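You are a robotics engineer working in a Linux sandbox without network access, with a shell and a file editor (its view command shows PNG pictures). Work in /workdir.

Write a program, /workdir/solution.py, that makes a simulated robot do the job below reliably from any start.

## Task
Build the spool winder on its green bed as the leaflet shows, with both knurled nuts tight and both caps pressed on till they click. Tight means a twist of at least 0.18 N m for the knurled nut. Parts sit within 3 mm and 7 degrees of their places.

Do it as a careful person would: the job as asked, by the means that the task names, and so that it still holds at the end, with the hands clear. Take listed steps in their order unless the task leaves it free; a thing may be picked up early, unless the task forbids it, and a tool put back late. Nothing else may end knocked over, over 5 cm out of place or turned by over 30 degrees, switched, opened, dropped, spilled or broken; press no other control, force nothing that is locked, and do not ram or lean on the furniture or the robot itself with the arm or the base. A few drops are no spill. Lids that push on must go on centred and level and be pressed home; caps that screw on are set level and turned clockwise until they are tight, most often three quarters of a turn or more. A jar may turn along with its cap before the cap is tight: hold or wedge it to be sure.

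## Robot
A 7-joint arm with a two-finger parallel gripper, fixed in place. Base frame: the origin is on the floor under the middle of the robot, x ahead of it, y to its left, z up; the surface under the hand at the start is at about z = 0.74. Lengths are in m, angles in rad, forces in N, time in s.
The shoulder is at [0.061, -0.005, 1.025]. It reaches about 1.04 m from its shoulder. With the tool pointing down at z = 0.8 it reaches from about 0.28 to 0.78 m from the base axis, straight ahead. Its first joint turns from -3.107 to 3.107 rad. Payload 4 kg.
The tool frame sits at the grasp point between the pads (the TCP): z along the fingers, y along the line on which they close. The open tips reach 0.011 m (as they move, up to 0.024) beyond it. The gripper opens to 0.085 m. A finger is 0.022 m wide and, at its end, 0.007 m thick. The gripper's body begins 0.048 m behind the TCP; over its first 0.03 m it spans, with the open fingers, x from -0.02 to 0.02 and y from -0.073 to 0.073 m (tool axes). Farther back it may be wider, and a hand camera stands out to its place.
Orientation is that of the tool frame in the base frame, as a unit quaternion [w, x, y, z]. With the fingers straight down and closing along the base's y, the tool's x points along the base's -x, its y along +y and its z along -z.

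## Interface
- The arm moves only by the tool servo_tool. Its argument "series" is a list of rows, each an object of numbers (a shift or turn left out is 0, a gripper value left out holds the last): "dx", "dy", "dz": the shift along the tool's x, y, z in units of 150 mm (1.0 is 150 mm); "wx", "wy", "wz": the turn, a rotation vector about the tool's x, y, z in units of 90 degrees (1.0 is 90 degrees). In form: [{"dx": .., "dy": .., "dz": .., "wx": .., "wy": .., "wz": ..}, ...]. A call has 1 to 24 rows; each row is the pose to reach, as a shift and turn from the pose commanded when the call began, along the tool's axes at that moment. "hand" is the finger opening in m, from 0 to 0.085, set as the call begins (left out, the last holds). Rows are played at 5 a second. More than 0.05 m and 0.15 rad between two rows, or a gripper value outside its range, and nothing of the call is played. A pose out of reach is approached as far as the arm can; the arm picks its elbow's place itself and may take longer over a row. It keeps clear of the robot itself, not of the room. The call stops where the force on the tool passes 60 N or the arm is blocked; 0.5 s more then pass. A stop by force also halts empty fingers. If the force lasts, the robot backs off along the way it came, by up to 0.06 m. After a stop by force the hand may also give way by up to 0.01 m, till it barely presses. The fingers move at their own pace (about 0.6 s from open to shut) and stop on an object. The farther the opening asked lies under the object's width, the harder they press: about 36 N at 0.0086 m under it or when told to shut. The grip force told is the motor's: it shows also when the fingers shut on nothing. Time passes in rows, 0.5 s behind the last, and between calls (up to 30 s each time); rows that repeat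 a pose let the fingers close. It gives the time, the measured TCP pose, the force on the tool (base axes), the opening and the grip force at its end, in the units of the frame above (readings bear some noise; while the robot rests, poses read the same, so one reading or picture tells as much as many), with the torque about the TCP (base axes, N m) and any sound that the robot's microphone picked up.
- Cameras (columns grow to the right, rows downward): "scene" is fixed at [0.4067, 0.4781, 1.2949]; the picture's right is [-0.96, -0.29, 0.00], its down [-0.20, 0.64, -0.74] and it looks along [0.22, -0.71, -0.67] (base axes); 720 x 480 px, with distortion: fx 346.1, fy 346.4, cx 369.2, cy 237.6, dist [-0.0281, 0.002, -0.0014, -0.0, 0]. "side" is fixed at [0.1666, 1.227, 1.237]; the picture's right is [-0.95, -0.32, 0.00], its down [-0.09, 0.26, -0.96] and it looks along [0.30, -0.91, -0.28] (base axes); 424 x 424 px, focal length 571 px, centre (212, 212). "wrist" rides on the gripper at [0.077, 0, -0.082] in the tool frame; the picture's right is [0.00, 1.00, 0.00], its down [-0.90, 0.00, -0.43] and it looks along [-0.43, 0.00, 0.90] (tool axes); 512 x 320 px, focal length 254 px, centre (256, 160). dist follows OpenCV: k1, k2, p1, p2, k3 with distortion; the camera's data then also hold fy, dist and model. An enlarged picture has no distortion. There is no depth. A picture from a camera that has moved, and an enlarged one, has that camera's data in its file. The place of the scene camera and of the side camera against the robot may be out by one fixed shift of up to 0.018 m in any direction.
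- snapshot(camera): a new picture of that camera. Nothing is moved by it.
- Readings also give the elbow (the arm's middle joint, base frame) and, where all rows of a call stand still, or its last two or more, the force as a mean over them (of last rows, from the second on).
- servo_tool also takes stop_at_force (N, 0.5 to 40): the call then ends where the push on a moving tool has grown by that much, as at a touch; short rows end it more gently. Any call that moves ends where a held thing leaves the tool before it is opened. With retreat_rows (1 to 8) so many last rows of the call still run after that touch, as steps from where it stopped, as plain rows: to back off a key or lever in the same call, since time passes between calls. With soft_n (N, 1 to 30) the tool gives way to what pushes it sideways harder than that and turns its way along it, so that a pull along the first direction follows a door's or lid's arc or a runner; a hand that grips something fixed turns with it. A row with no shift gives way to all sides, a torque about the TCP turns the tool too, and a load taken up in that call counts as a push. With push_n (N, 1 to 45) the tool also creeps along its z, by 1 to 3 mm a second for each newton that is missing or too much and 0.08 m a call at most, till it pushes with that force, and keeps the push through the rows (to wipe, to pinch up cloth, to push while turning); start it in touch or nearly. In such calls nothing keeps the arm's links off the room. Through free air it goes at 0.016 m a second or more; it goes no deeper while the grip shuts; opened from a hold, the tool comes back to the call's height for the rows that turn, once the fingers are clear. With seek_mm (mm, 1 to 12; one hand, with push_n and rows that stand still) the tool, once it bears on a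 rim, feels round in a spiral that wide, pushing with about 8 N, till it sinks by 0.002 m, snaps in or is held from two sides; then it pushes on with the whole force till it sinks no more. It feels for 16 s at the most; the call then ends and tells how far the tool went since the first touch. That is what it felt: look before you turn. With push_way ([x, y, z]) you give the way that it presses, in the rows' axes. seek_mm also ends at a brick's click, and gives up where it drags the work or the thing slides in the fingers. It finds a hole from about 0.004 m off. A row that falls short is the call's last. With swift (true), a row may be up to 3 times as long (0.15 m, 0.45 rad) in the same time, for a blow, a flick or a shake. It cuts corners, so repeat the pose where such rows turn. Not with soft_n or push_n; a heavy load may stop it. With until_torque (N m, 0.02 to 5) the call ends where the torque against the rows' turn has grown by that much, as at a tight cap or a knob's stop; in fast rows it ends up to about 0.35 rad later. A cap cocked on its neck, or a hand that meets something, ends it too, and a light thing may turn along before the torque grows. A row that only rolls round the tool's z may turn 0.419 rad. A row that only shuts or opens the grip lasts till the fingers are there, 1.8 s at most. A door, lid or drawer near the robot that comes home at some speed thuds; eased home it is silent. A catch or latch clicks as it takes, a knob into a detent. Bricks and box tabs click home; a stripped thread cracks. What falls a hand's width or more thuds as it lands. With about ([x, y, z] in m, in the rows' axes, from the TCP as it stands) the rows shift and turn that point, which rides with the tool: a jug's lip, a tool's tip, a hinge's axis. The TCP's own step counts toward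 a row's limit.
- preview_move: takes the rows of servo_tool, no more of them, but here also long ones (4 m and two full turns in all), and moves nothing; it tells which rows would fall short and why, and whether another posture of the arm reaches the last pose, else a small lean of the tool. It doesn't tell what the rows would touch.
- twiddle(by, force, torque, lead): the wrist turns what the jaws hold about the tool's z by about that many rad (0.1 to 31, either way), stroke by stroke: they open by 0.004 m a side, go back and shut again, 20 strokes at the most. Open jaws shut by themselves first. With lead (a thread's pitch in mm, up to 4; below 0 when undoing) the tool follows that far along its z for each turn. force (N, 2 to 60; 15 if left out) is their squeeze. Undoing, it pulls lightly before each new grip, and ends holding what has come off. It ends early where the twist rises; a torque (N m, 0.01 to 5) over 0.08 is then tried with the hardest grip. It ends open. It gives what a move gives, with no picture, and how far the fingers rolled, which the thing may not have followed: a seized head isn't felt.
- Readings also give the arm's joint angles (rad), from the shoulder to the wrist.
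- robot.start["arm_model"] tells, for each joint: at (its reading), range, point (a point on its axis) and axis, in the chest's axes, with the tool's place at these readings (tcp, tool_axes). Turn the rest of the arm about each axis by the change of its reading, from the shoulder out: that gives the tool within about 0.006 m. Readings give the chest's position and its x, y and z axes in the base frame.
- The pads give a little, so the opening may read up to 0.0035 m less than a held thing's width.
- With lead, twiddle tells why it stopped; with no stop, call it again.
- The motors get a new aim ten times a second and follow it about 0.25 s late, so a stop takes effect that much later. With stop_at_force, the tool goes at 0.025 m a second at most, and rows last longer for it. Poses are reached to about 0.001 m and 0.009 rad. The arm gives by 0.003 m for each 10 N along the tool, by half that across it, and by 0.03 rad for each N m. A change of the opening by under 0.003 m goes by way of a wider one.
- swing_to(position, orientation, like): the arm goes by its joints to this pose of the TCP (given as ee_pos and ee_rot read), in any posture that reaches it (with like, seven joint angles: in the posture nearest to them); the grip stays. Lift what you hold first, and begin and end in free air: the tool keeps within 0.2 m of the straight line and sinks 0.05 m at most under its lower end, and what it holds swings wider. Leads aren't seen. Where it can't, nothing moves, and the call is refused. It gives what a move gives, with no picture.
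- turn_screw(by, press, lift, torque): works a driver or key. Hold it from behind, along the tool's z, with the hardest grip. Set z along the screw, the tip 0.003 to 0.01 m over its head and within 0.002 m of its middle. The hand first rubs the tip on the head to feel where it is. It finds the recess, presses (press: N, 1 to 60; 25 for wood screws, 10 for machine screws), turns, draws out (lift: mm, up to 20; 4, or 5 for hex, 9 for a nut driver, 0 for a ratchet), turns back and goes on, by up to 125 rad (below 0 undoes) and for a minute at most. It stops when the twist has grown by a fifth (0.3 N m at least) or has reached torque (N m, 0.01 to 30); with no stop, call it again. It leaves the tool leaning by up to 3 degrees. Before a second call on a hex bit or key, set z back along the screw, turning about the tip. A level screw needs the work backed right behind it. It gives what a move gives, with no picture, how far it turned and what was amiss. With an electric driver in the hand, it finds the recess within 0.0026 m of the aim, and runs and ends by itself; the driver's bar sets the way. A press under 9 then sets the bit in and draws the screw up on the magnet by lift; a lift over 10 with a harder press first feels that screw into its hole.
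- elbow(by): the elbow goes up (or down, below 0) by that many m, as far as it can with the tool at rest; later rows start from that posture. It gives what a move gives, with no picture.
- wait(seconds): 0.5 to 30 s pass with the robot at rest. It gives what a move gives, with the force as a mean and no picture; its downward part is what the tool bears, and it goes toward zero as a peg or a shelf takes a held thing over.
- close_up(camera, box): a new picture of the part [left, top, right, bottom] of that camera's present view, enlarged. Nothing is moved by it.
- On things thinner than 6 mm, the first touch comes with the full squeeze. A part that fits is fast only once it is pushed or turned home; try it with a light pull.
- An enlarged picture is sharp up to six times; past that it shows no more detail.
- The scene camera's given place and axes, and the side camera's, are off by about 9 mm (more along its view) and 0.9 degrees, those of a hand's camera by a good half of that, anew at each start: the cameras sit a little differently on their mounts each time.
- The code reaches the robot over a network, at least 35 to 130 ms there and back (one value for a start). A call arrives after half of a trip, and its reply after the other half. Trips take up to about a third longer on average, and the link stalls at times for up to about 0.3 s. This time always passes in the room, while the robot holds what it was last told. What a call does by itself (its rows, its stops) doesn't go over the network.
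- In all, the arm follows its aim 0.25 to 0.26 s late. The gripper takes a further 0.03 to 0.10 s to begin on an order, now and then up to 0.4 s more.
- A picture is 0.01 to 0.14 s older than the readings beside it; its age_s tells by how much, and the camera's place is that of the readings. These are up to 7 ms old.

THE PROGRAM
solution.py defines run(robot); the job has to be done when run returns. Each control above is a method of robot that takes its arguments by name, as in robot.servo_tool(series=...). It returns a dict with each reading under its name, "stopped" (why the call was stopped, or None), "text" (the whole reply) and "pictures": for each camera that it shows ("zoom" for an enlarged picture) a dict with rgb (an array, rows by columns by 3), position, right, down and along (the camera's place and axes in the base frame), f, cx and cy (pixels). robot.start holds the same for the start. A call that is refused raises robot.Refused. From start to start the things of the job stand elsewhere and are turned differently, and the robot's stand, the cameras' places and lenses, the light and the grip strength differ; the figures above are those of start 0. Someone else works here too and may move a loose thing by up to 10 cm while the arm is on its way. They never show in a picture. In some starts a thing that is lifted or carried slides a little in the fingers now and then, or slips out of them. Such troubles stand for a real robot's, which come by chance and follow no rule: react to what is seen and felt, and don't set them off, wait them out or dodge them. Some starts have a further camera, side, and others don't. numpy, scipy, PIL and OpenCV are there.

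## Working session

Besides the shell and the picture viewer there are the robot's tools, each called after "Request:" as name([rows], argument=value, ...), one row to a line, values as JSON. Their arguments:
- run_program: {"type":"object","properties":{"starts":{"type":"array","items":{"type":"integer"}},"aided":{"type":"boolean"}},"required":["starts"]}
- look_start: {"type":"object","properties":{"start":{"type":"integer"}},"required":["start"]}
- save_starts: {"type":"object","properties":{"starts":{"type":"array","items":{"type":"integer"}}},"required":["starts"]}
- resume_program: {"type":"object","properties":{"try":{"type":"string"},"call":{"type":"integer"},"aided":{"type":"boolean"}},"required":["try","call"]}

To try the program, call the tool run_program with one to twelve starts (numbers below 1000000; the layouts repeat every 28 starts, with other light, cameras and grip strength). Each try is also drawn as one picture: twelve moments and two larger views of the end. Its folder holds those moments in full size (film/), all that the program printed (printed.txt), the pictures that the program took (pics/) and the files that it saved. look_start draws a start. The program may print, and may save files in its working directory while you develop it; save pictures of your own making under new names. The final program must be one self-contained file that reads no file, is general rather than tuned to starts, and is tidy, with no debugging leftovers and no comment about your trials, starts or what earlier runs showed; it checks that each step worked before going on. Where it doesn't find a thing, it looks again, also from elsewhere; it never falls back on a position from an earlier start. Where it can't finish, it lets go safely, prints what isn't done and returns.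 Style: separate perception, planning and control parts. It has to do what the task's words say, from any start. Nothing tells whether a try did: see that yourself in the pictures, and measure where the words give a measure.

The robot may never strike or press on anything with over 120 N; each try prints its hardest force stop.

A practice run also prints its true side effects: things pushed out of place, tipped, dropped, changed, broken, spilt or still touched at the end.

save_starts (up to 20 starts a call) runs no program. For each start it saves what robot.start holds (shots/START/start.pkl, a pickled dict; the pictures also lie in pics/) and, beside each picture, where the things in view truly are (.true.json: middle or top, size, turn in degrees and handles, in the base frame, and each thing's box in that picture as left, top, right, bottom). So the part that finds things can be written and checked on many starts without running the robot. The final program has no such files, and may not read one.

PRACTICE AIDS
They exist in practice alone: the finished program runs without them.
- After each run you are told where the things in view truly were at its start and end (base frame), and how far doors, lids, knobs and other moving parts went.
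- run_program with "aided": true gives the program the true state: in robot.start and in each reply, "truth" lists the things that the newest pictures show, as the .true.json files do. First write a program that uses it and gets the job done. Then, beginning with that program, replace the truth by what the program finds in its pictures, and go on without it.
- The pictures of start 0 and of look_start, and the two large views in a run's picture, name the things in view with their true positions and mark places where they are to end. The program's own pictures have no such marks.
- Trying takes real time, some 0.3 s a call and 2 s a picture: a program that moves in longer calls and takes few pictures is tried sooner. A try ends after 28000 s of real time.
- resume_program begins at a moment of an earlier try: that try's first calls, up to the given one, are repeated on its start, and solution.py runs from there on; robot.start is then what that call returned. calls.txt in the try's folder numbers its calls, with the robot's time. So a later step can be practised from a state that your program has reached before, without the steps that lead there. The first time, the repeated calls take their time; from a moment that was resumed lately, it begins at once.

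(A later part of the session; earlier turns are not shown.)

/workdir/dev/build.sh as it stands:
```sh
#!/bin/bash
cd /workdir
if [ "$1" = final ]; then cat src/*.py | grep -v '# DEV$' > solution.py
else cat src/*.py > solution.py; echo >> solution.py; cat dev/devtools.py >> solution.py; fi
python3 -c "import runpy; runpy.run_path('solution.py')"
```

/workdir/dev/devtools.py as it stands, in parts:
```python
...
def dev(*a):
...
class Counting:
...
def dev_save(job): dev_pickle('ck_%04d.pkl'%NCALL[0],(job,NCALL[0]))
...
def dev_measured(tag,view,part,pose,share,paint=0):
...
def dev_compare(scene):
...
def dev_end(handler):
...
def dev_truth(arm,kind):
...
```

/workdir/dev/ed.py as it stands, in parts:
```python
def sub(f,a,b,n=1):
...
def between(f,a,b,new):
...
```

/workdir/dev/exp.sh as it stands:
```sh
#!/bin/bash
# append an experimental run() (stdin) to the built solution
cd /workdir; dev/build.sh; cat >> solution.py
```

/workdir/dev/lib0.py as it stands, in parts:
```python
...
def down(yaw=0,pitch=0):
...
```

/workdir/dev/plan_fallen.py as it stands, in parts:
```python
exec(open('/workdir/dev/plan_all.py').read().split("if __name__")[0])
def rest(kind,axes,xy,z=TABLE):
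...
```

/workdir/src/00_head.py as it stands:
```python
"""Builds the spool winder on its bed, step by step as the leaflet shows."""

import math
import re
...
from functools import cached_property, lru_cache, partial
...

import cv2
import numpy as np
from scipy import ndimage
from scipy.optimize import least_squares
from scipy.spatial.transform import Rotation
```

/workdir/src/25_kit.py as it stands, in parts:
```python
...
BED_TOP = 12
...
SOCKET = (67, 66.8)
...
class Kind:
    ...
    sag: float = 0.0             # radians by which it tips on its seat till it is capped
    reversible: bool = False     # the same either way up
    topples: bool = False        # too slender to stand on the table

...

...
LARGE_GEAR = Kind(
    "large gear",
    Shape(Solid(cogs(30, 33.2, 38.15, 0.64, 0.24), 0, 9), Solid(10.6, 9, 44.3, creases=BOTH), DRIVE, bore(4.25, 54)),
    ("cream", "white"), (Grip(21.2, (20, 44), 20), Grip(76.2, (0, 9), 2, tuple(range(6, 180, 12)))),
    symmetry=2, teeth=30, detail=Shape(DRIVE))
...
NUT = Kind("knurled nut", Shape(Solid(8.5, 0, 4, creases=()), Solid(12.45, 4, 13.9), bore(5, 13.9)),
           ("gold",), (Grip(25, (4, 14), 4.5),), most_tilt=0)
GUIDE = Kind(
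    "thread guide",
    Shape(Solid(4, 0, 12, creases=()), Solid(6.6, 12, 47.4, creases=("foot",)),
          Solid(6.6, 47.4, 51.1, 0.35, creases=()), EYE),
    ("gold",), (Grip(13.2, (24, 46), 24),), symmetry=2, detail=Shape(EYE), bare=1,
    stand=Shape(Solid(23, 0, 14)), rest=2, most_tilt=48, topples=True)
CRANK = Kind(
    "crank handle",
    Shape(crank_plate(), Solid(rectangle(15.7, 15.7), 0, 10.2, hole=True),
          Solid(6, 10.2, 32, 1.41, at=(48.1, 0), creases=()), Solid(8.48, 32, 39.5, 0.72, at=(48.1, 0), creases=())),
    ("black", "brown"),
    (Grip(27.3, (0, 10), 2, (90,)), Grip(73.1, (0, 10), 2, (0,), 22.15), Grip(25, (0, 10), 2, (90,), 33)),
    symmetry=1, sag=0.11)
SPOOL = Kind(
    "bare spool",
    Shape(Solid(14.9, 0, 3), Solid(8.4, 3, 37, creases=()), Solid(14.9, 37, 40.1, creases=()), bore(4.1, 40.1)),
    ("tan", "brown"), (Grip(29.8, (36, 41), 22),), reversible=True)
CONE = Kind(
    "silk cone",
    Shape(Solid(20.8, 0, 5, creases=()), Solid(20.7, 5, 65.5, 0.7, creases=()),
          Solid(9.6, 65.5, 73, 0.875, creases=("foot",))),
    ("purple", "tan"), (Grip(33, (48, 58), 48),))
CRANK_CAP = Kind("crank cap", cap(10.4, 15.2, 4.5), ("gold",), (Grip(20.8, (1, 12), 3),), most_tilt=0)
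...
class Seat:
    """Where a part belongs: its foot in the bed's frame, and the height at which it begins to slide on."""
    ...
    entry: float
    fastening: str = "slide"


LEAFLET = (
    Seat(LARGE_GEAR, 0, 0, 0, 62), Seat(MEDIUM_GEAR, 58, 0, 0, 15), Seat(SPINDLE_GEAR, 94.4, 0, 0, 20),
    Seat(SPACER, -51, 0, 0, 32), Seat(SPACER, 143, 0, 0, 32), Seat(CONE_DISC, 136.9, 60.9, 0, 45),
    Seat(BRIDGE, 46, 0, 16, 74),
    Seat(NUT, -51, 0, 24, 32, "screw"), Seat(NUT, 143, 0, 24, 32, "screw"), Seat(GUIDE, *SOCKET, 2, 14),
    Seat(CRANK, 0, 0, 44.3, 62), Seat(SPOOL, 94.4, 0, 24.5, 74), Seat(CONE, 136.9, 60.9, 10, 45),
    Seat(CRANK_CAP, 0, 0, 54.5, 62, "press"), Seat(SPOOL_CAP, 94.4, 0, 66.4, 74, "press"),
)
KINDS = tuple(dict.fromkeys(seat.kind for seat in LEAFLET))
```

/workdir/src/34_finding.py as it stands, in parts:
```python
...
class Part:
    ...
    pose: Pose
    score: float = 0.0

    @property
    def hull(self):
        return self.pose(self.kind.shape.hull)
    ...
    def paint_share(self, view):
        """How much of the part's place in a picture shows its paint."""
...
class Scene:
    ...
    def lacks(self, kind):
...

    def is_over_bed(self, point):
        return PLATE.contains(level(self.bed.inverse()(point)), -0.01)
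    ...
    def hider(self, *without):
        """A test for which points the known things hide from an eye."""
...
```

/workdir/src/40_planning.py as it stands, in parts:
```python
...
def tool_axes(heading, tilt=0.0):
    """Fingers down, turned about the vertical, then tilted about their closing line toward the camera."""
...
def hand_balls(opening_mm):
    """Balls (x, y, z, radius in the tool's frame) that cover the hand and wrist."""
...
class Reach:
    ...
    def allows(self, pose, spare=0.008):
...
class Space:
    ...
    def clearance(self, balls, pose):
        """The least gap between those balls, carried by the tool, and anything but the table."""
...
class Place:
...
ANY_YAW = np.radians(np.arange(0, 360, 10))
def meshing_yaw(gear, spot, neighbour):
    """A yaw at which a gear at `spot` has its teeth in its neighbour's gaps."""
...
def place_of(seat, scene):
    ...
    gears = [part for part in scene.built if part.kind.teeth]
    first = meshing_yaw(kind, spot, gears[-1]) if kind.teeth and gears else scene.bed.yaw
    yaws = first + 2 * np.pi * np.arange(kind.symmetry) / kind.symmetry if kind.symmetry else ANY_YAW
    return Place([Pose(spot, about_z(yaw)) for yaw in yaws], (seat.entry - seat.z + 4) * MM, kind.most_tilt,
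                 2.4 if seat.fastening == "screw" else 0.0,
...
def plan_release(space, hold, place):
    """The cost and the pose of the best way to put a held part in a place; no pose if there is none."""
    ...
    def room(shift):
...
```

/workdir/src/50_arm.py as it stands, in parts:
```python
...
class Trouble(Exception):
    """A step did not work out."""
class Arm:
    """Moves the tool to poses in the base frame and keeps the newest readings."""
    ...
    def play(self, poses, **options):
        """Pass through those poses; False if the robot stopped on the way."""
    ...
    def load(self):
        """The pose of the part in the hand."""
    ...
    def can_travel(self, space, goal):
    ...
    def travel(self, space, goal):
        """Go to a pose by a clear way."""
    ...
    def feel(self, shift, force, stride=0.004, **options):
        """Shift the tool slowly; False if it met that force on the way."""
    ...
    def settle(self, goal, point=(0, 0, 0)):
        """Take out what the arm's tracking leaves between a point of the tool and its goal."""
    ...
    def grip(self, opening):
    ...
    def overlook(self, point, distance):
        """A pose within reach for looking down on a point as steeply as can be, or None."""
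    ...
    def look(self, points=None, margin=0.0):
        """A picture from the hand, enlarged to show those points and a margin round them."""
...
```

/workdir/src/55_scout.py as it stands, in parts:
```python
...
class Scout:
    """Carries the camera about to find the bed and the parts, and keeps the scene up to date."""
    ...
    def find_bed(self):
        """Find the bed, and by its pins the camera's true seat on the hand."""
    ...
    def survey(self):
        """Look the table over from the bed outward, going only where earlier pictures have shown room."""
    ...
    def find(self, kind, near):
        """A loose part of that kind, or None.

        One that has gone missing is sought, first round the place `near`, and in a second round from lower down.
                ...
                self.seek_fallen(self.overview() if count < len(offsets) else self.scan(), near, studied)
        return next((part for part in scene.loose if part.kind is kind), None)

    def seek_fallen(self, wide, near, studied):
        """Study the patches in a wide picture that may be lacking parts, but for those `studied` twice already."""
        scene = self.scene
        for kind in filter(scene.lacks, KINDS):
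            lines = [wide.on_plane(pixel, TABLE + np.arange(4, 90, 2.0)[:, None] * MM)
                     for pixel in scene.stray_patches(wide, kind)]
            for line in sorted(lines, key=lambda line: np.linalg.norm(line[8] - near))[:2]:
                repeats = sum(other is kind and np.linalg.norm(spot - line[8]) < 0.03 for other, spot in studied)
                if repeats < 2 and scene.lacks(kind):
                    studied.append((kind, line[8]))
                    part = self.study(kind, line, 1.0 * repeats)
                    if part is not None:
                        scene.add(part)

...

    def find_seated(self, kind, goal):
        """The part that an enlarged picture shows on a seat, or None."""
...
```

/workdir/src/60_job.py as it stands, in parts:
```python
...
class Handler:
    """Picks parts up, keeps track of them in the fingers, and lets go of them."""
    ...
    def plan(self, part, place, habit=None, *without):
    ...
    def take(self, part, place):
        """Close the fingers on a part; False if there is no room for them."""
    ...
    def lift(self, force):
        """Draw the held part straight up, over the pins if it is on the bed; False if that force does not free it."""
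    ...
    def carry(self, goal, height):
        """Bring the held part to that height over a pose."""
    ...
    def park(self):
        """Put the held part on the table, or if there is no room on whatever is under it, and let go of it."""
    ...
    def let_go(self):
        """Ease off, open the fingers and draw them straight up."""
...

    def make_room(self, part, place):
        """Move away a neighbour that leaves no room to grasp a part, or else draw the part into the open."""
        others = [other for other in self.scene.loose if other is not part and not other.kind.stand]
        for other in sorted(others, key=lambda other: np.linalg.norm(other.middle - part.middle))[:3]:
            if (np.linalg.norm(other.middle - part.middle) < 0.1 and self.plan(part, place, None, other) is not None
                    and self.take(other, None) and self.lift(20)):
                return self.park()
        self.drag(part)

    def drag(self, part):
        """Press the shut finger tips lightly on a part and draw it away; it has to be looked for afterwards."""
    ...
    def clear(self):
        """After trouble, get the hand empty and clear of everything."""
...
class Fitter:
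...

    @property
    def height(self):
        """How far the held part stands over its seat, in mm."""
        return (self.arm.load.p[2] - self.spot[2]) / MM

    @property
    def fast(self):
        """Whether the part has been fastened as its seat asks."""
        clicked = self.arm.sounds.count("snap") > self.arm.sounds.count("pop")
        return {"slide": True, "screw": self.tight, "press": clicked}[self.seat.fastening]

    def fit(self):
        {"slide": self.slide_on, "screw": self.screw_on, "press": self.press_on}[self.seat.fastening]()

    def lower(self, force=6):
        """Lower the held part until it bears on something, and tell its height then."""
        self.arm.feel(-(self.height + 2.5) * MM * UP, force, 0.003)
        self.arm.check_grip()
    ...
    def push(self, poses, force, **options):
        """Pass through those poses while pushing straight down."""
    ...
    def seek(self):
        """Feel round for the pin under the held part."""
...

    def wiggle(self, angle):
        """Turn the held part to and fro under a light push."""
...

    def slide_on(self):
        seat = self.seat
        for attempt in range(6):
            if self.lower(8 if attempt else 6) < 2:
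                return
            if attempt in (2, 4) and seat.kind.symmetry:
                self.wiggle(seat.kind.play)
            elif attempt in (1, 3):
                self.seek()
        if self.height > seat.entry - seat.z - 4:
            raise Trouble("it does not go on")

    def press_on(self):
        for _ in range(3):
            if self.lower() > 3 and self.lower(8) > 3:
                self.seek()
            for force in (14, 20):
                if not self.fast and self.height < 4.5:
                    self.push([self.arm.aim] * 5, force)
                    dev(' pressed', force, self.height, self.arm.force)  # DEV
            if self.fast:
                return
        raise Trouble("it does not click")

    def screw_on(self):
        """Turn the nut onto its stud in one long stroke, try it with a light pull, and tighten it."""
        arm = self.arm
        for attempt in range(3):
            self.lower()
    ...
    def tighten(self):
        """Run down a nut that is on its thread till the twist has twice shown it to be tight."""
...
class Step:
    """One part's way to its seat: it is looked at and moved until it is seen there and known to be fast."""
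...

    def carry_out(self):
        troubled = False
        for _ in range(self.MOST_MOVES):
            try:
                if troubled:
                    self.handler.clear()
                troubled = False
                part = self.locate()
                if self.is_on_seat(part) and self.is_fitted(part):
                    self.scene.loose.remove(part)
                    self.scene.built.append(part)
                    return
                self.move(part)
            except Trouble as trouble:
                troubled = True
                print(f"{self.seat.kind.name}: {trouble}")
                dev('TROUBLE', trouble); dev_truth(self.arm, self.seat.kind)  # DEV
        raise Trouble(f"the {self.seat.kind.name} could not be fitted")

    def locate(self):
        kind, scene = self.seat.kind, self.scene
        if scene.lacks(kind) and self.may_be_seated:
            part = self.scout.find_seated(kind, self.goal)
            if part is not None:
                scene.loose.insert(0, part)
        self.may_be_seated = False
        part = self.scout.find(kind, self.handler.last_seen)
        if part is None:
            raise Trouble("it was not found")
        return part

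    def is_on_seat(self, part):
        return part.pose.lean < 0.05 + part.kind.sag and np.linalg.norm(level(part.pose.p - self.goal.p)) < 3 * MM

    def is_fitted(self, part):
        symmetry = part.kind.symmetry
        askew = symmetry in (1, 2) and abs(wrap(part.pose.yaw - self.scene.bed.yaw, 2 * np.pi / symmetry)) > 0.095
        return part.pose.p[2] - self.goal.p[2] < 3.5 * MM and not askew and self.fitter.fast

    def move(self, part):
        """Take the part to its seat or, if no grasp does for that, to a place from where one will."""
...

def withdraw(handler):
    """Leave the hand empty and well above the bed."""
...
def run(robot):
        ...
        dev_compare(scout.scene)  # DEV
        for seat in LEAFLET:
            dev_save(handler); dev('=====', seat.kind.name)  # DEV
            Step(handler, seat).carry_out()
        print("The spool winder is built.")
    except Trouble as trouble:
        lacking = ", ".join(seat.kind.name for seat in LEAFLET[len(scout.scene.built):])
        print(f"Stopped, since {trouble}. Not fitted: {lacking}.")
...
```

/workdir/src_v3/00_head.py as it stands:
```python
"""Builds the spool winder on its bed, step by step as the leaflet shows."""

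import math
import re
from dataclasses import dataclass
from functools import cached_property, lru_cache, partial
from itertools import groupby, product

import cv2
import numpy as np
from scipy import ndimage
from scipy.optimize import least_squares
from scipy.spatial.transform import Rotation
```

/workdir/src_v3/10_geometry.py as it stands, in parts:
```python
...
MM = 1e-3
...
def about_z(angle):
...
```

```bash
cd /workdir; python3 - <<'E'
import glob,re,collections
seqs=collections.defaultdict(list)
for f in sorted(glob.glob('runs/0[123]*/log.txt')):
    run=f.split('/')[1]
    if int(run[:3])<17: continue
    kind=None; cur=[]
    def flush():
        global cur
        if cur and kind: seqs[kind].append((run,cur))
        cur=[]
    for l in open(f):
        m=re.search(r'===== (.*)',l)
        if m: flush(); kind=m.group(1); continue
        if ' held ' in l: flush()
        m=re.search(r'lowered \[(.*?)\]',l)
        if m: v=[float(x) for x in m.group(1).split()]; cur.append('%.1f(%.1f,%.1f)'%(v[2],v[0],v[1]))
        if 'went since' in l: cur.append('S')
    flush()
for k,v in seqs.items():
    bad=[(r,c) for r,c in v if len(c)>2 or float(c[-1].split('(')[0] if c[-1]!='S' else 9)>(9 if 'nut' in k else 2.6)]
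    print(k,len(v),'hard',len(bad))
    for r,c in bad[:9]:
        if not('nut' in k and r=='033_start4'): print('    ',r,' '.join(c)[:200])
E
```

```text
large gear 22 hard 2
     033_start4 62.3(-0.4,1.4) 62.3(-0.1,1.4)
     033_start6 16.2(1.1,0.5) 16.1(1.1,0.5) S 12.6(2.7,1.0) 11.9(2.5,0.6) S 10.5(2.0,0.3) 10.0(2.3,0.2)
medium gear 18 hard 2
     024_start16 13.6(-0.0,-0.9) 13.7(0.1,-1.0)
     033_start6 5.7(0.8,0.2) 5.5(0.8,0.1) S 2.5(1.1,1.6) 0.4(1.4,1.8)
spindle gear 21 hard 1
     018_start26 19.8(2.1,1.7) 19.7(1.3,1.2)
spacer 52 hard 12
     018_start10 30.6(0.3,0.7) 30.6(0.5,0.7)
     018_start26 S 2.1(1.3,1.5) 2.1(1.2,1.5) S 1.5(1.2,0.9)
     018_start26 2.1(0.7,0.2) 2.1(0.8,0.1) S 1.9(1.1,1.7)
     018_start7 30.7(0.2,0.8) 30.5(0.0,0.5)
     018_start7 30.5(-0.1,0.5) 30.9(-0.0,-0.2)
     022_start13 30.2(0.6,0.7) 30.2(0.6,0.7)
     024_start16 30.6(0.0,0.5) 30.7(0.2,0.5)
     024_start16 30.4(0.9,-0.7) 30.4(0.8,-0.7)
     024_start2 29.9(0.1,0.8) 29.8(0.0,0.8)
cone disc 20 hard 0
gear bridge 22 hard 4
     022_start13 27.0(-0.5,-0.5) 23.2(-0.3,-0.1)
     022_start13 S 7.8(0.3,0.2) -0.6(-0.1,0.4)
     024_start2 15.6(1.2,-0.8) 15.6(1.4,-0.7)
     024_start2 S 7.7(1.8,0.9) 7.6(2.2,0.4)
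knurled nut 53 hard 17
     018_start10 9.1(-0.5,-1.5)
     018_start10 13.4(-0.1,0.4) 13.0(0.7,-0.4) S 12.9(0.3,-0.1) S
     018_start10 9.3(-0.6,0.1) 9.2(-1.7,-0.3) S 10.1(-9.7,4.4) S
     018_start10 9.4(0.2,0.1) 9.5(-0.8,0.9) S 9.4(-0.4,0.7) S
     018_start10 9.1(-0.4,-0.2) 9.0(-1.2,-1.1) S 8.9(-9.7,4.7) S
     018_start10 12.3(-0.3,0.2) 10.9(-0.3,0.0) S 10.8(-0.8,1.2) S
thread guide 21 hard 3
     024_start21 11.1(-0.6,-0.3) 10.8(-0.8,-0.1)
     033_start11 9.9(0.1,-0.0) 9.9(0.4,-0.0)
     033_start6 9.1(0.4,0.1) 9.0(0.9,0.2)
crank handle 18 hard 4
     024_start16 6.6(-0.7,0.0) 6.6(-0.6,0.0)
     025_start4 9.7(1.2,0.3) 9.6(1.5,-0.4)
     033_start4 10.1(0.3,-0.1) 10.0(0.4,0.0)
     033_start6 9.5(1.2,0.3) 9.5(1.4,0.2) S 9.0(1.2,1.1) 9.1(0.8,2.2) S 8.2(-0.6,-1.0) 7.9(-2.1,-0.6)
bare spool 17 hard 1
     024_start21 49.9(1.8,-0.5) 49.9(1.6,-0.7)
silk cone 14 hard 2
     018_start7 2.4(1.1,0.5) 2.4(0.9,0.5) S 2.5(0.6,-0.5) 2.4(0.6,-0.5)
     018_start7 S 2.8(0.4,-0.2) 2.8(0.4,-0.1)
crank cap 19 hard 5
     033_start6 9.5(0.1,0.7) 9.3(-0.4,0.9) S 7.4(0.6,1.1) 7.4(-0.1,1.4) S 7.1(0.7,1.4) 6.9(-0.2,0.8) S
     033_start6 9.2(-0.3,0.4) 8.8(-0.6,0.4) S 7.0(0.3,-0.2) 7.0(-0.8,-0.0) S 6.9(-0.1,0.9) 6.7(-0.1,0.7) S
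     033_start6 9.2(-1.1,1.0) 9.1(0.1,1.2) S 6.3(-3.9,1.5) 6.3(-4.2,2.5) S 6.3(-3.5,1.5) 6.5(-4.1,0.8) S
     033_start6 9.3(-0.4,-0.1) 9.4(0.6,0.1) S 6.4(-1.4,1.0) 6.2(-1.7,1.7)
     033_start6 S
spool cap 13 hard 3
     029_start120 6.7(1.8,-1.1) 5.7(1.2,-0.4)
     029_start120 S
     033_start11 4.0(1.2,-0.0) 3.0(0.9,0.1)
```

```bash
cd /workdir; cp -r src src_v4; cat > /tmp/e1.py <<'E'
import sys; sys.path.insert(0,'/workdir/dev')
from ed import *
# --- kit
sub('25_kit.py','''    fastening: str = "slide"

''','''    fastening: str = "slide"
    key: Kind = None             # the part whose square it fits on

''')
sub('25_kit.py','''    Seat(CRANK, 0, 0, 44.3, 62), Seat(SPOOL, 94.4, 0, 24.5, 74), Seat(CONE, 136.9, 60.9, 10, 45),
''','''    Seat(CRANK, 0, 0, 44.3, 62, key=LARGE_GEAR), Seat(SPOOL, 94.4, 0, 24.5, 74), Seat(CONE, 136.9, 60.9, 10, 45),
''')
sub('25_kit.py','''KINDS = tuple(dict.fromkeys(seat.kind for seat in LEAFLET))
''','''KINDS = tuple(dict.fromkeys(seat.kind for seat in LEAFLET))
TALL_AND_FREE = (CONE, SPOOL)    # fitted parts that may be lifted off again when they are in the way
FREE_TO_TURN = (GUIDE, CRANK)    # fitted parts whose yaw shows and that a touch may turn
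''')
# --- scene
sub('34_finding.py','''    score: float = 0.0

''','''    score: float = 0.0
    seat: Seat = None            # where it has been fitted

''')
sub('34_finding.py','''    def is_over_bed(self, point):''','''    @property
    def vacant(self):
        return [seat for seat in LEAFLET if all(part.seat is not seat for part in self.built)]

    def reckon(self, part, seat=None):
        """Count a known part as fitted to that seat, or else as loose."""
        (self.built if part.seat else self.loose).remove(part)
        (self.built if seat else self.loose).append(part)
        part.seat = seat

    def skew(self, part):
        """By how much a part is turned from its yaw in the leaflet; 0 if that does not show or is of no account."""
        symmetry = part.kind.symmetry
        angle = wrap(part.pose.yaw - self.bed.yaw, 2 * np.pi / symmetry) if symmetry in (1, 2) else 0.0
        return angle if abs(angle) > 0.09 else 0.0

    def is_over_bed(self, point):''')
# --- planning
sub('40_planning.py','''    first = meshing_yaw(kind, spot, gears[-1]) if kind.teeth and gears else scene.bed.yaw
''','''    first = meshing_yaw(kind, spot, gears[-1]) if kind.teeth and gears else scene.bed.yaw
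    first += sum(scene.skew(part) for part in gears if part.kind is seat.key)
''')
# --- scout
sub('55_scout.py','''    def find_seated(self, kind, goal):''','''    def inspect(self, kind):
        """Look from above how the fitted part of that kind is turned, and take note of it; the part is returned."""
        arm, shape = self.arm, kind.shape
        part = next(part for part in self.scene.built if part.kind is kind)
        lookout = arm.overlook(part.pose.p + shape.height * UP, 0.2 + shape.radius)
        if lookout is not None and arm.can_travel(self.space, lookout):
            arm.travel(self.space, lookout)
            view = arm.look(np.concatenate([part.pose.turned(yaw)(shape.hull) for yaw in ANY_YAW]), 0.004)
            pose, share = fit_standing(kind, view, part.pose, 1.5 * MM, np.pi, self.scene.hider(part))
            dev_measured('inspect', view, part, pose, share, Part(kind, pose).paint_share(view))  # DEV
            if share > 0.5:
                part.pose = pose
        return part

    def find_seated(self, kind, goal):''')
# --- handler
sub('60_job.py','''        others = [other for other in self.scene.loose if other is not part and not other.kind.stand]
        for other in sorted(others, key=lambda other: np.linalg.norm(other.middle - part.middle))[:3]:
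            if (np.linalg.norm(other.middle - part.middle) < 0.1 and self.plan(part, place, None, other) is not None
                    and self.take(other, None) and self.lift(20)):
                return self.park()
        self.drag(part)
''','''        scene = self.scene
        others = [other for other in scene.loose if other is not part and not other.kind.stand]
        others += [other for other in scene.built if other.kind in TALL_AND_FREE and len(scene.built) < len(LEAFLET) - 1
                   or other.kind is CONE]
        for other in sorted(others, key=lambda other: np.linalg.norm(other.middle - part.middle))[:3]:
            if np.linalg.norm(other.middle - part.middle) < 0.1 and self.plan(part, place, None, other) is not None:
                scene.reckon(other)
                if self.take(other, None) and self.lift(20):
                    return self.park()
        self.drag(part)
''')
E
echo
```

```text
(no output)
```

```bash
cd /workdir; cat dev/drag_test.py; cat src/10_geometry.py | sed -n 1,88p
```

```text
exec(open('/workdir/dev/studies.py').read())
for f in sys.argv[1:]:
    d,sc,views=load_study(f); sc.surroundings.height[:]=0; sc.surroundings.height[-1,-1]=5; sc.surroundings.relief=lambda: sc.surroundings.height
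    n=f.split('start')[1].split('/')[0]; reach=Reach(pickle.load(open(f'/workdir/shots/{n}/start.pkl','rb')))
    part=Part(d['kind'],d['pose']); sp=Space(reach,sc); t0=time.time()
    g=plan_grasp(sp,part,None); t1=time.time()
    r=plan_drag(sp,part); t2=time.time()
    print(f,part.kind.name,'bed frame',sc.bed.inverse()(part.middle)*1e3,g and (g.hold.grip.endwise,g.hold.grip.margin,round(g.hold.tilt)),'%.0fs %.0fs'%(t1-t0,t2-t1),r and (sc.bed.R.T@r[1]*1e3,np.degrees(heading_of(r[0])),180-np.degrees(r[0].lean)), r and plan_grasp(sp,Part(part.kind,part.pose.shifted(r[1])),None) is not None)
# ---------------------------------------------------------------------------
# Geometry
# ---------------------------------------------------------------------------

MM = 1e-3
UP = np.array([0.0, 0.0, 1.0])
TABLE = 0.74


def turn(vector):
    return Rotation.from_rotvec(vector).as_matrix()


def rotvec(matrix):
    return Rotation.from_matrix(matrix).as_rotvec()


def about_z(angle):
    return turn(UP * angle)


def unit(vector):
    return vector / np.maximum(np.linalg.norm(vector, axis=-1, keepdims=True), 1e-12)


def wrap(angle, period=2 * np.pi):
    return (angle + period / 2) % period - period / 2


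def level(vector):
    return np.array([vector[0], vector[1], 0.0])


def angle_between(a, b):
    return float(np.arctan2(np.linalg.norm(np.cross(a, b)), np.dot(a, b)))


def swing_onto(a, b):
    """The least rotation that takes direction a to direction b."""
    return turn(unit(np.cross(a, b)) * angle_between(a, b))


def box_surface(low, high, spacing):
    axes = [np.linspace(a, b, max(2, int(np.ceil((b - a) / spacing)) + 1)) for a, b in zip(low, high)]
    grid = np.stack(np.meshgrid(*axes, indexing="ij"), -1).reshape(-1, 3)
    return grid[((grid == np.array(low)) | (grid == np.array(high))).any(1)]


class Pose:
    """A rigid placement; a @ b chains two of them and a(points) maps points."""

    def __init__(self, p=(0, 0, 0), R=None):
        self.p = np.array(p, float)
        self.R = np.eye(3) if R is None else np.array(R, float)

    def __call__(self, points):
        return np.asarray(points, float) @ self.R.T + self.p

    def __matmul__(self, other):
        return Pose(self(other.p), self.R @ other.R)

    def inverse(self):
        return Pose(-self.R.T @ self.p, self.R.T)

    def shifted(self, shift):
        return Pose(self.p + shift, self.R)

    def leaned(self, vector, centre):
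        """Turned about a point by that rotation vector."""
        return Pose(centre, turn(vector)) @ self.shifted(-centre)

    def turned(self, angle, centre=None):
        """Turned about the vertical through `centre`, or in place."""
        return self.leaned(angle * UP, self.p if centre is None else centre)

    def nudged(self, twist):
        """Shifted by twist[:3] and turned in place by twist[3:], in the outer axes."""
        return Pose(self.p + twist[:3], turn(twist[3:6]) @ self.R)

    @property
    def yaw(self):
        return float(np.arctan2(self.R[1, 0], self.R[0, 0]))

    @property
    def lean(self):
        return angle_between(self.R[:, 2], UP)
```

```bash
cd /workdir; python3 - <<'E'
s=open('/tmp/e1.py').read()
s=s[:s.index('# --- handler')]
open('/tmp/e1.py','w').write(s)
E
python3 /tmp/e1.py; cat > /tmp/e2.py <<'E'
import sys; sys.path.insert(0,'/workdir/dev')
from ed import *
sub('34_finding.py','''    def reckon(self, part, seat=None):''','''    @property
    def liftable(self):
        """The tall fitted parts that nothing holds down."""
        return [part for part in self.built if part.kind in TALL_PARTS
                and not any(other.seat.x == part.seat.x and other.seat.z > part.seat.z for other in self.built)]

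    def reckon(self, part, seat=None):''')
sub('25_kit.py','''TALL_AND_FREE = (CONE, SPOOL)    # fitted parts that may be lifted off again when they are in the way
FREE_TO_TURN = (GUIDE, CRANK)    # fitted parts whose yaw shows and that a touch may turn
''','''TALL_PARTS = (CONE, SPOOL)       # they may be lifted off again when they are in the way
TURNING_PARTS = (GUIDE, CRANK)   # a touch may turn them from their yaw once they are fitted
''')
between('60_job.py','    def make_room(self, part, place):','    def drag(self, part):','''    def set_aside(self, part):
        """Move a part to a free place on the table; False if there is no room to grasp it."""
        self.scene.reckon(part)
        if not self.take(part, None):
            return False
        if not self.lift(20):
            raise Trouble(f"the {part.kind.name} does not come free")
        self.park()
        return True

    def make_room(self, part, place):
        """Move away a neighbour that leaves no room to grasp a part, or else draw the part into the open.

        If that neighbour had been fitted, the part is set aside too, so that the neighbour can go back first.
        """
        def distance(other):
            return np.linalg.norm(other.middle - part.middle)

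        fitted = self.scene.liftable
        others = [other for other in self.scene.loose + fitted if other is not part and not other.kind.stand]
        for other in sorted(others, key=distance)[:3]:
            if distance(other) < 0.1 and self.plan(part, place, None, other) is not None and self.set_aside(other):
                return other in fitted and self.set_aside(part)
        self.drag(part)

    def swivel(self, part, angle):
        """Turn a part on its seat by that angle, or as far as there is room."""
        arm, axis = self.arm, part.pose.p
        if not self.take(part, None):
            raise Trouble("there is no room to turn it")
        space, ends = self.scout.space, (0, angle + np.sign(angle) * part.kind.backlash, angle)
        turns = np.concatenate([np.linspace(a, b, int(abs(b - a) / 0.05) + 2) for a, b in zip(ends, ends[1:])])
        balls = hand_balls(round(arm.hold.grip.released / MM))
        poses = list(takewhile(lambda pose: arm.reach.allows(pose, 0.002) and space.clearance(balls, pose) > 0,
                               (arm.aim.turned(turn, axis) for turn in turns)))
        arm.play(poses + poses[-1:], stop_at_force=12, until_torque=0.5)
        dev(' swivelled', np.degrees(angle), len(poses), len(turns), np.degrees(arm.load.yaw - self.scene.bed.yaw))  # DEV
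        self.let_go()

''')
sub('25_kit.py','''    reversible: bool = False ''','''    backlash: float = 0.0        # radians by which it turns before what it drives follows
    reversible: bool = False ''')
sub('25_kit.py','symmetry=1, sag=0.11)','symmetry=1, sag=0.11, backlash=0.08)')
sub('60_job.py','''    def wiggle(self, angle):''','''    def probe(self):
        """Set the held part down on points in rings round its seat, till it sinks."""
        arm, rim = self.arm, self.height
        for radius, count in ((1.6, 6), (3.0, 12)):
            for bearing in 2 * np.pi * np.arange(count) / count:
                point = self.spot + (radius * about_z(bearing)[:, 0] + (rim + 3) * UP) * MM
                above = arm.tool.shifted(point - arm.load.p)
                arm.move(arm.aim.shifted(3 * MM * UP), above)
                arm.settle(above, arm.hold.pose.p)
                if self.lower() < rim - 2.5:
                    return

    def wiggle(self, angle):''')
between('60_job.py','    def slide_on(self):','    def screw_on(self):','''    def slide_on(self):
        seat = self.seat
        rim = 6 if seat.key else seat.entry - seat.z - 4
        for attempt in range(6):
            if self.lower(8 if attempt else 6) < 2:
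                return
            if attempt in (2, 4) and seat.kind.symmetry:
                self.wiggle(seat.kind.play)
            elif attempt == 3 and self.height > rim:
                self.probe()
            elif attempt in (1, 3):
                self.seek()
        if self.height > rim:
            raise Trouble("it does not go on")

    def press_on(self):
        for attempt in range(3):
            if self.lower() > 3 and self.lower(8) > 3:
                (self.probe if attempt == 1 and self.height > 4.5 else self.seek)()
            for force in (14, 20):
                if not self.fast and self.height < 4.5:
                    self.push([self.arm.aim] * 5, force)
                    dev(' pressed', force, self.height, self.arm.force)  # DEV
            if self.fast:
                return
        raise Trouble("it does not click")

''')
between('60_job.py','    def carry_out(self):','def withdraw(handler):','''    def carry_out(self):
        """Fit the part, unless an earlier one has to be put back first."""
        troubled = False
        for _ in range(self.MOST_MOVES):
            try:
                if troubled:
                    self.handler.clear()
                troubled = False
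                if self.seat is not self.scene.vacant[0]:
                    return
                part = self.locate()
                if self.is_down(part) and not self.scene.skew(part) and self.fitter.fast:
                    return self.scene.reckon(part, self.seat)
                if self.is_down(part) and self.seat.key:
                    self.swivel(part)
                else:
                    self.move(part)
            except Trouble as trouble:
                troubled = True
                print(f"{self.seat.kind.name}: {trouble}")
                dev('TROUBLE', trouble); dev_truth(self.arm, self.seat.kind)  # DEV
        raise Trouble(f"the {self.seat.kind.name} could not be fitted")

    def locate(self):
        kind, scene = self.seat.kind, self.scene
        part = self.scout.find_seated(kind, self.goal) if self.may_be_seated and scene.lacks(kind) else None
        self.may_be_seated = False
        if part is not None:
            scene.loose.insert(0, part)
            return part
        parts = self.scout.find(kind, self.handler.last_seen)
        if not parts:
            raise Trouble("it was not found")
        return max(parts, key=self.is_on_seat)

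    def is_on_seat(self, part):
        return part.pose.lean < 0.05 + part.kind.sag and np.linalg.norm(level(part.pose.p - self.goal.p)) < 3 * MM

    def is_down(self, part):
        return self.is_on_seat(part) and part.pose.p[2] - self.goal.p[2] < 3.5 * MM

    def swivel(self, part):
        """Turn the part, and with it what it is keyed to, to the leaflet's yaw."""
        self.goal, self.may_be_seated = Pose(self.goal.p, self.scene.bed.R), True
        self.handler.swivel(part, -self.scene.skew(part))

    def move(self, part):
        """Take the part to its seat or, if no grasp does for that, to a place from where one will."""
        handler, arm = self.handler, self.arm
        upright, may_be_threaded = part.upright, self.seat.fastening == "screw" and self.is_on_seat(part)
        if self.seat.key and not self.is_on_seat(part):
            self.scout.inspect(self.seat.key)
            self.place = place_of(self.seat, self.scene)
        if not handler.take(part, self.place):
            return handler.make_room(part, self.place)
        if not handler.lift(5 if may_be_threaded else 20):
            if not may_be_threaded:
                raise Trouble("it does not come free")
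            self.may_be_seated = True
            self.fitter.tighten()
            return handler.let_go()
        goal = plan_release(self.scout.space, arm.hold, self.place)[1]
        if goal is None or not (upright or part.kind.topples):
            return handler.park()
        handler.carry(goal, self.place.rise)
        if arm.hold.tilt > self.place.most_tilt + 12:
            return handler.park()
        self.goal, self.may_be_seated = goal, True
        self.fitter.fit()
        handler.let_go()


def build(handler):
    """Fill the seats in the leaflet's order, and then see again to the parts that have been turned since."""
    scene = handler.scene
    for _ in range(len(LEAFLET) + 10):
        if not scene.vacant:
            for part in filter(scene.skew, map(handler.scout.inspect, TURNING_PARTS)):
                scene.reckon(part)
        if not scene.vacant:
            return
        dev_save(handler); dev('=====', scene.vacant[0].kind.name)  # DEV
        Step(handler, scene.vacant[0]).carry_out()
    raise Trouble("parts keep leaving their places")


''')
sub('60_job.py','''        for seat in LEAFLET:
            dev_save(handler); dev('=====', seat.kind.name)  # DEV
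            Step(handler, seat).carry_out()
''','''        build(handler)
''')
sub('60_job.py','for seat in LEAFLET[len(scout.scene.built):])','for seat in scout.scene.vacant)')
sub('55_scout.py','''        """A loose part of that kind, or None.
''','''        """The loose parts of that kind.
''')
sub('55_scout.py','return next((part for part in scene.loose if part.kind is kind), None)','return [part for part in scene.loose if part.kind is kind]')
E
python3 /tmp/e2.py; dev/build.sh; grep -n "^class Seat" -B2 src/25_kit.py; grep -n "import" src/00_head.py
```

```text
163-
164-@dataclass(eq=False)
165:class Seat:
3:import math
4:import re
5:from dataclasses import dataclass, replace
6:from functools import cached_property, lru_cache, partial
7:from itertools import groupby, product, takewhile
9:import cv2
10:import numpy as np
11:from scipy import ndimage
12:from scipy.optimize import least_squares
13:from scipy.spatial.transform import Rotation
```

```bash
cd /workdir; rm -f dev/hook.json; cat > dev/turn_run.py <<'E'
def twist(handler, z, width, angle, at=(0,0), heading=180):
    arm, scene = handler.arm, handler.scene
    p = scene.bed(np.array([*at, BED_TOP+z])*MM)
    tool = Pose(p + tip_reach(width*MM)*UP, tool_axes(np.radians(heading)))
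    arm.grip(width*MM+0.012)
    arm.travel(handler.scout.space, tool.shifted(0.07*UP)); arm.feel(-0.07*UP, 8); arm.grip(0)
    arm.play([arm.aim.turned(a) for a in np.linspace(0, np.radians(angle), 14)]+[arm.aim.turned(np.radians(angle))]*2)
    arm.grip(width*MM+0.012); arm.feel(0.07*UP, 10, 0.005)
    dev('TWISTED', angle); dev_end(handler)
def run(robot):
    import traceback
    robot = Counting(robot)
    arm = Arm(robot); scout = Scout(arm); scout.find_bed(); scout.survey(); dev_compare(scout.scene)
    handler = Handler(arm, scout); scene = scout.scene
    rng = np.random.default_rng(int(arm.tool.p[0]*1e6))
    try:
        for seat in LEAFLET:
            dev_save(handler); dev('=====', seat.kind.name)
            if seat.kind is NUT:
                scene.reckon(next(p for p in scene.loose if p.kind is NUT), seat); continue
            if seat.kind is CRANK:
                scout.inspect(LARGE_GEAR)
                twist(handler, 46, 14.2, rng.choice([-1,1])*rng.uniform(12,80))
            step = Step(handler, seat)
            if seat.kind in (CRANK_CAP, SPOOL):
                b = rng.uniform(0, 6.28); off = 0.0028*about_z(b)[:,0]; dev('BIAS', off*1e3)
                step.fitter.spot = step.fitter.spot+off
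                step.place.poses = [p.shifted(off) for p in step.place.poses]
                step.fitter.seek = lambda: None
                loc = step.locate
                def locate(step=step, loc=loc, off=off):
                    if step.may_be_seated: step.goal = step.goal.shifted(-off)
                    return loc()
                step.locate = locate
            step.carry_out()
        for k in TURNING_PARTS: scout.inspect(k)
        twist(handler, 46, 27.3, rng.choice([-1,1])*rng.uniform(12,40), heading=180+np.degrees(scene.bed.yaw))
        twist(handler, 30, 13.2, rng.choice([-1,1])*rng.uniform(12,40), at=SOCKET, heading=130)
        build(handler)
    except Exception as e:
        dev('FAILED', traceback.format_exc()[-700:])
    withdraw(handler); dev_end(handler)
E
dev/exp.sh < dev/turn_run.py
```

```text
(no output)
```

Request:
run_program(starts=[3,12], aided=true)

```text
start 3: the program ran to its end; ended at 1087 s after 633 calls; force stops 0; side effects: none; picture: runs/034_start3/film.png
truly, at the start (base frame, m): large gear middle [0.512, 0.374, 0.767], turned -83.0 degrees; medium gear middle [0.613, 0.352, 0.748], turned -133.0 degrees; spindle gear middle [0.743, 0.292, 0.777], turned 88.0 degrees; gear bridge middle [0.74, 0.08, 0.756], turned -90.0 degrees; spacer middle [0.689, 0.093, 0.748], turned -14.0 degrees; spacer middle [0.789, -0.256, 0.748], turned 55.0 degrees; crank handle middle [0.727, 0.38, 0.76], turned 100.0 degrees; bare spool middle [0.49, 0.065, 0.76], turned 68.0 degrees; thread guide middle [0.74, -0.205, 0.774], turned -90.0 degrees; cone disc middle [0.769, -0.09, 0.745], turned -156.0 degrees; silk cone middle [0.676, -0.264, 0.777], turned -144.0 degrees; knurled nut middle [0.654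, -0.161, 0.747], turned -120.0 degrees; knurled nut middle [0.49, -0.022, 0.747], turned 61.0 degrees; crank cap middle [0.476, 0.207, 0.747], turned 62.0 degrees; spool cap middle [0.798, 0.013, 0.747], turned -132.0 degrees
truly, at the end (base frame, m): large gear middle [0.58, 0.135, 0.779], turned -89.0 degrees; medium gear middle [0.58, 0.077, 0.76], turned -81.0 degrees; spindle gear middle [0.58, 0.041, 0.789], turned 144.0 degrees; gear bridge middle [0.58, 0.09, 0.772], turned -90.0 degrees; spacer middle [0.58, -0.007, 0.76], turned -56.0 degrees; crank handle middle [0.581, 0.112, 0.816], turned -88.0 degrees; bare spool middle [0.58, 0.04, 0.798], turned 94.0 degrees; thread guide middle [0.647, 0.068, 0.786], turned -90.0 degrees; cone disc middle [0.641, -0.002, 0.757], turned -156.0 degrees; silk cone middle [0.64, -0.003, 0.799], turned 176.0 degrees; knurled nut middle [0.654, -0.161, 0.747], turned -120.0 degrees; knurled nut middle [0.49, -0.022, 0.747], turned 61.0 degrees; crank cap middle [0.58, 0.135, 0.814], turned 53.0 degrees; spool cap middle [0.58, 0.041, 0.826], turned -131.0 degrees; spool winder leaflet middle [0.924, 0.092, 0.873], turned -90.0 degrees
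spool cap: it is no longer where it was

start 12: the program ran to its end; ended at 907 s after 530 calls; force stops 0; side effects: none; picture: runs/034_start12/film.png
truly, at the start (base frame, m): large gear middle [0.464, 0.037, 0.767], turned 165.0 degrees; medium gear middle [0.384, -0.166, 0.748], turned -135.0 degrees; spindle gear middle [0.63, 0.046, 0.777], turned -100.0 degrees; gear bridge middle [0.69, -0.17, 0.756], turned -90.0 degrees; spacer middle [0.811, -0.481, 0.748], turned 68.0 degrees; spacer middle [0.45, -0.11, 0.748], turned 160.0 degrees; crank handle middle [0.66, 0.161, 0.76], turned -66.0 degrees; bare spool middle [0.575, -0.53, 0.76], turned -21.0 degrees; thread guide middle [0.69, -0.455, 0.774], turned -90.0 degrees; cone disc middle [0.328, -0.338, 0.745], turned -144.0 degrees; silk cone middle [0.411, -0.439, 0.777], turned 67.0 degrees; knurled nut middle [0.73, -0.406, 0.747], turned 134.0 degrees; knurled nut middle [0.618, -0.419, 0.747], turned -60.0 degrees; crank cap middle [0.661, -0.357, 0.747], turned -150.0 degrees; spool cap middle [0.41, -0.282, 0.747], turned -71.0 degrees
truly, at the end (base frame, m): large gear middle [0.53, -0.115, 0.779], turned 91.0 degrees; medium gear middle [0.53, -0.173, 0.76], turned -179.0 degrees; spindle gear middle [0.53, -0.21, 0.789], turned 141.0 degrees; gear bridge middle [0.53, -0.161, 0.772], turned -90.0 degrees; spacer middle [0.531, -0.064, 0.76], turned -72.0 degrees; spacer middle [0.531, -0.258, 0.76], turned 141.0 degrees; crank handle middle [0.529, -0.138, 0.816], turned -90.0 degrees; bare spool middle [0.53, -0.209, 0.798], turned -168.0 degrees; thread guide middle [0.597, -0.182, 0.786], turned -92.0 degrees; cone disc middle [0.592, -0.252, 0.757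], turned -125.0 degrees; silk cone middle [0.592, -0.251, 0.799], turned 87.0 degrees; knurled nut middle [0.73, -0.406, 0.747], turned 134.0 degrees; knurled nut middle [0.618, -0.419, 0.747], turned -60.0 degrees; crank cap middle [0.53, -0.115, 0.814], turned 151.0 degrees; spool cap middle [0.53, -0.21, 0.826], turned -61.0 degrees; spool winder leaflet middle [0.879, -0.17, 0.873], turned -90.0 degrees
```

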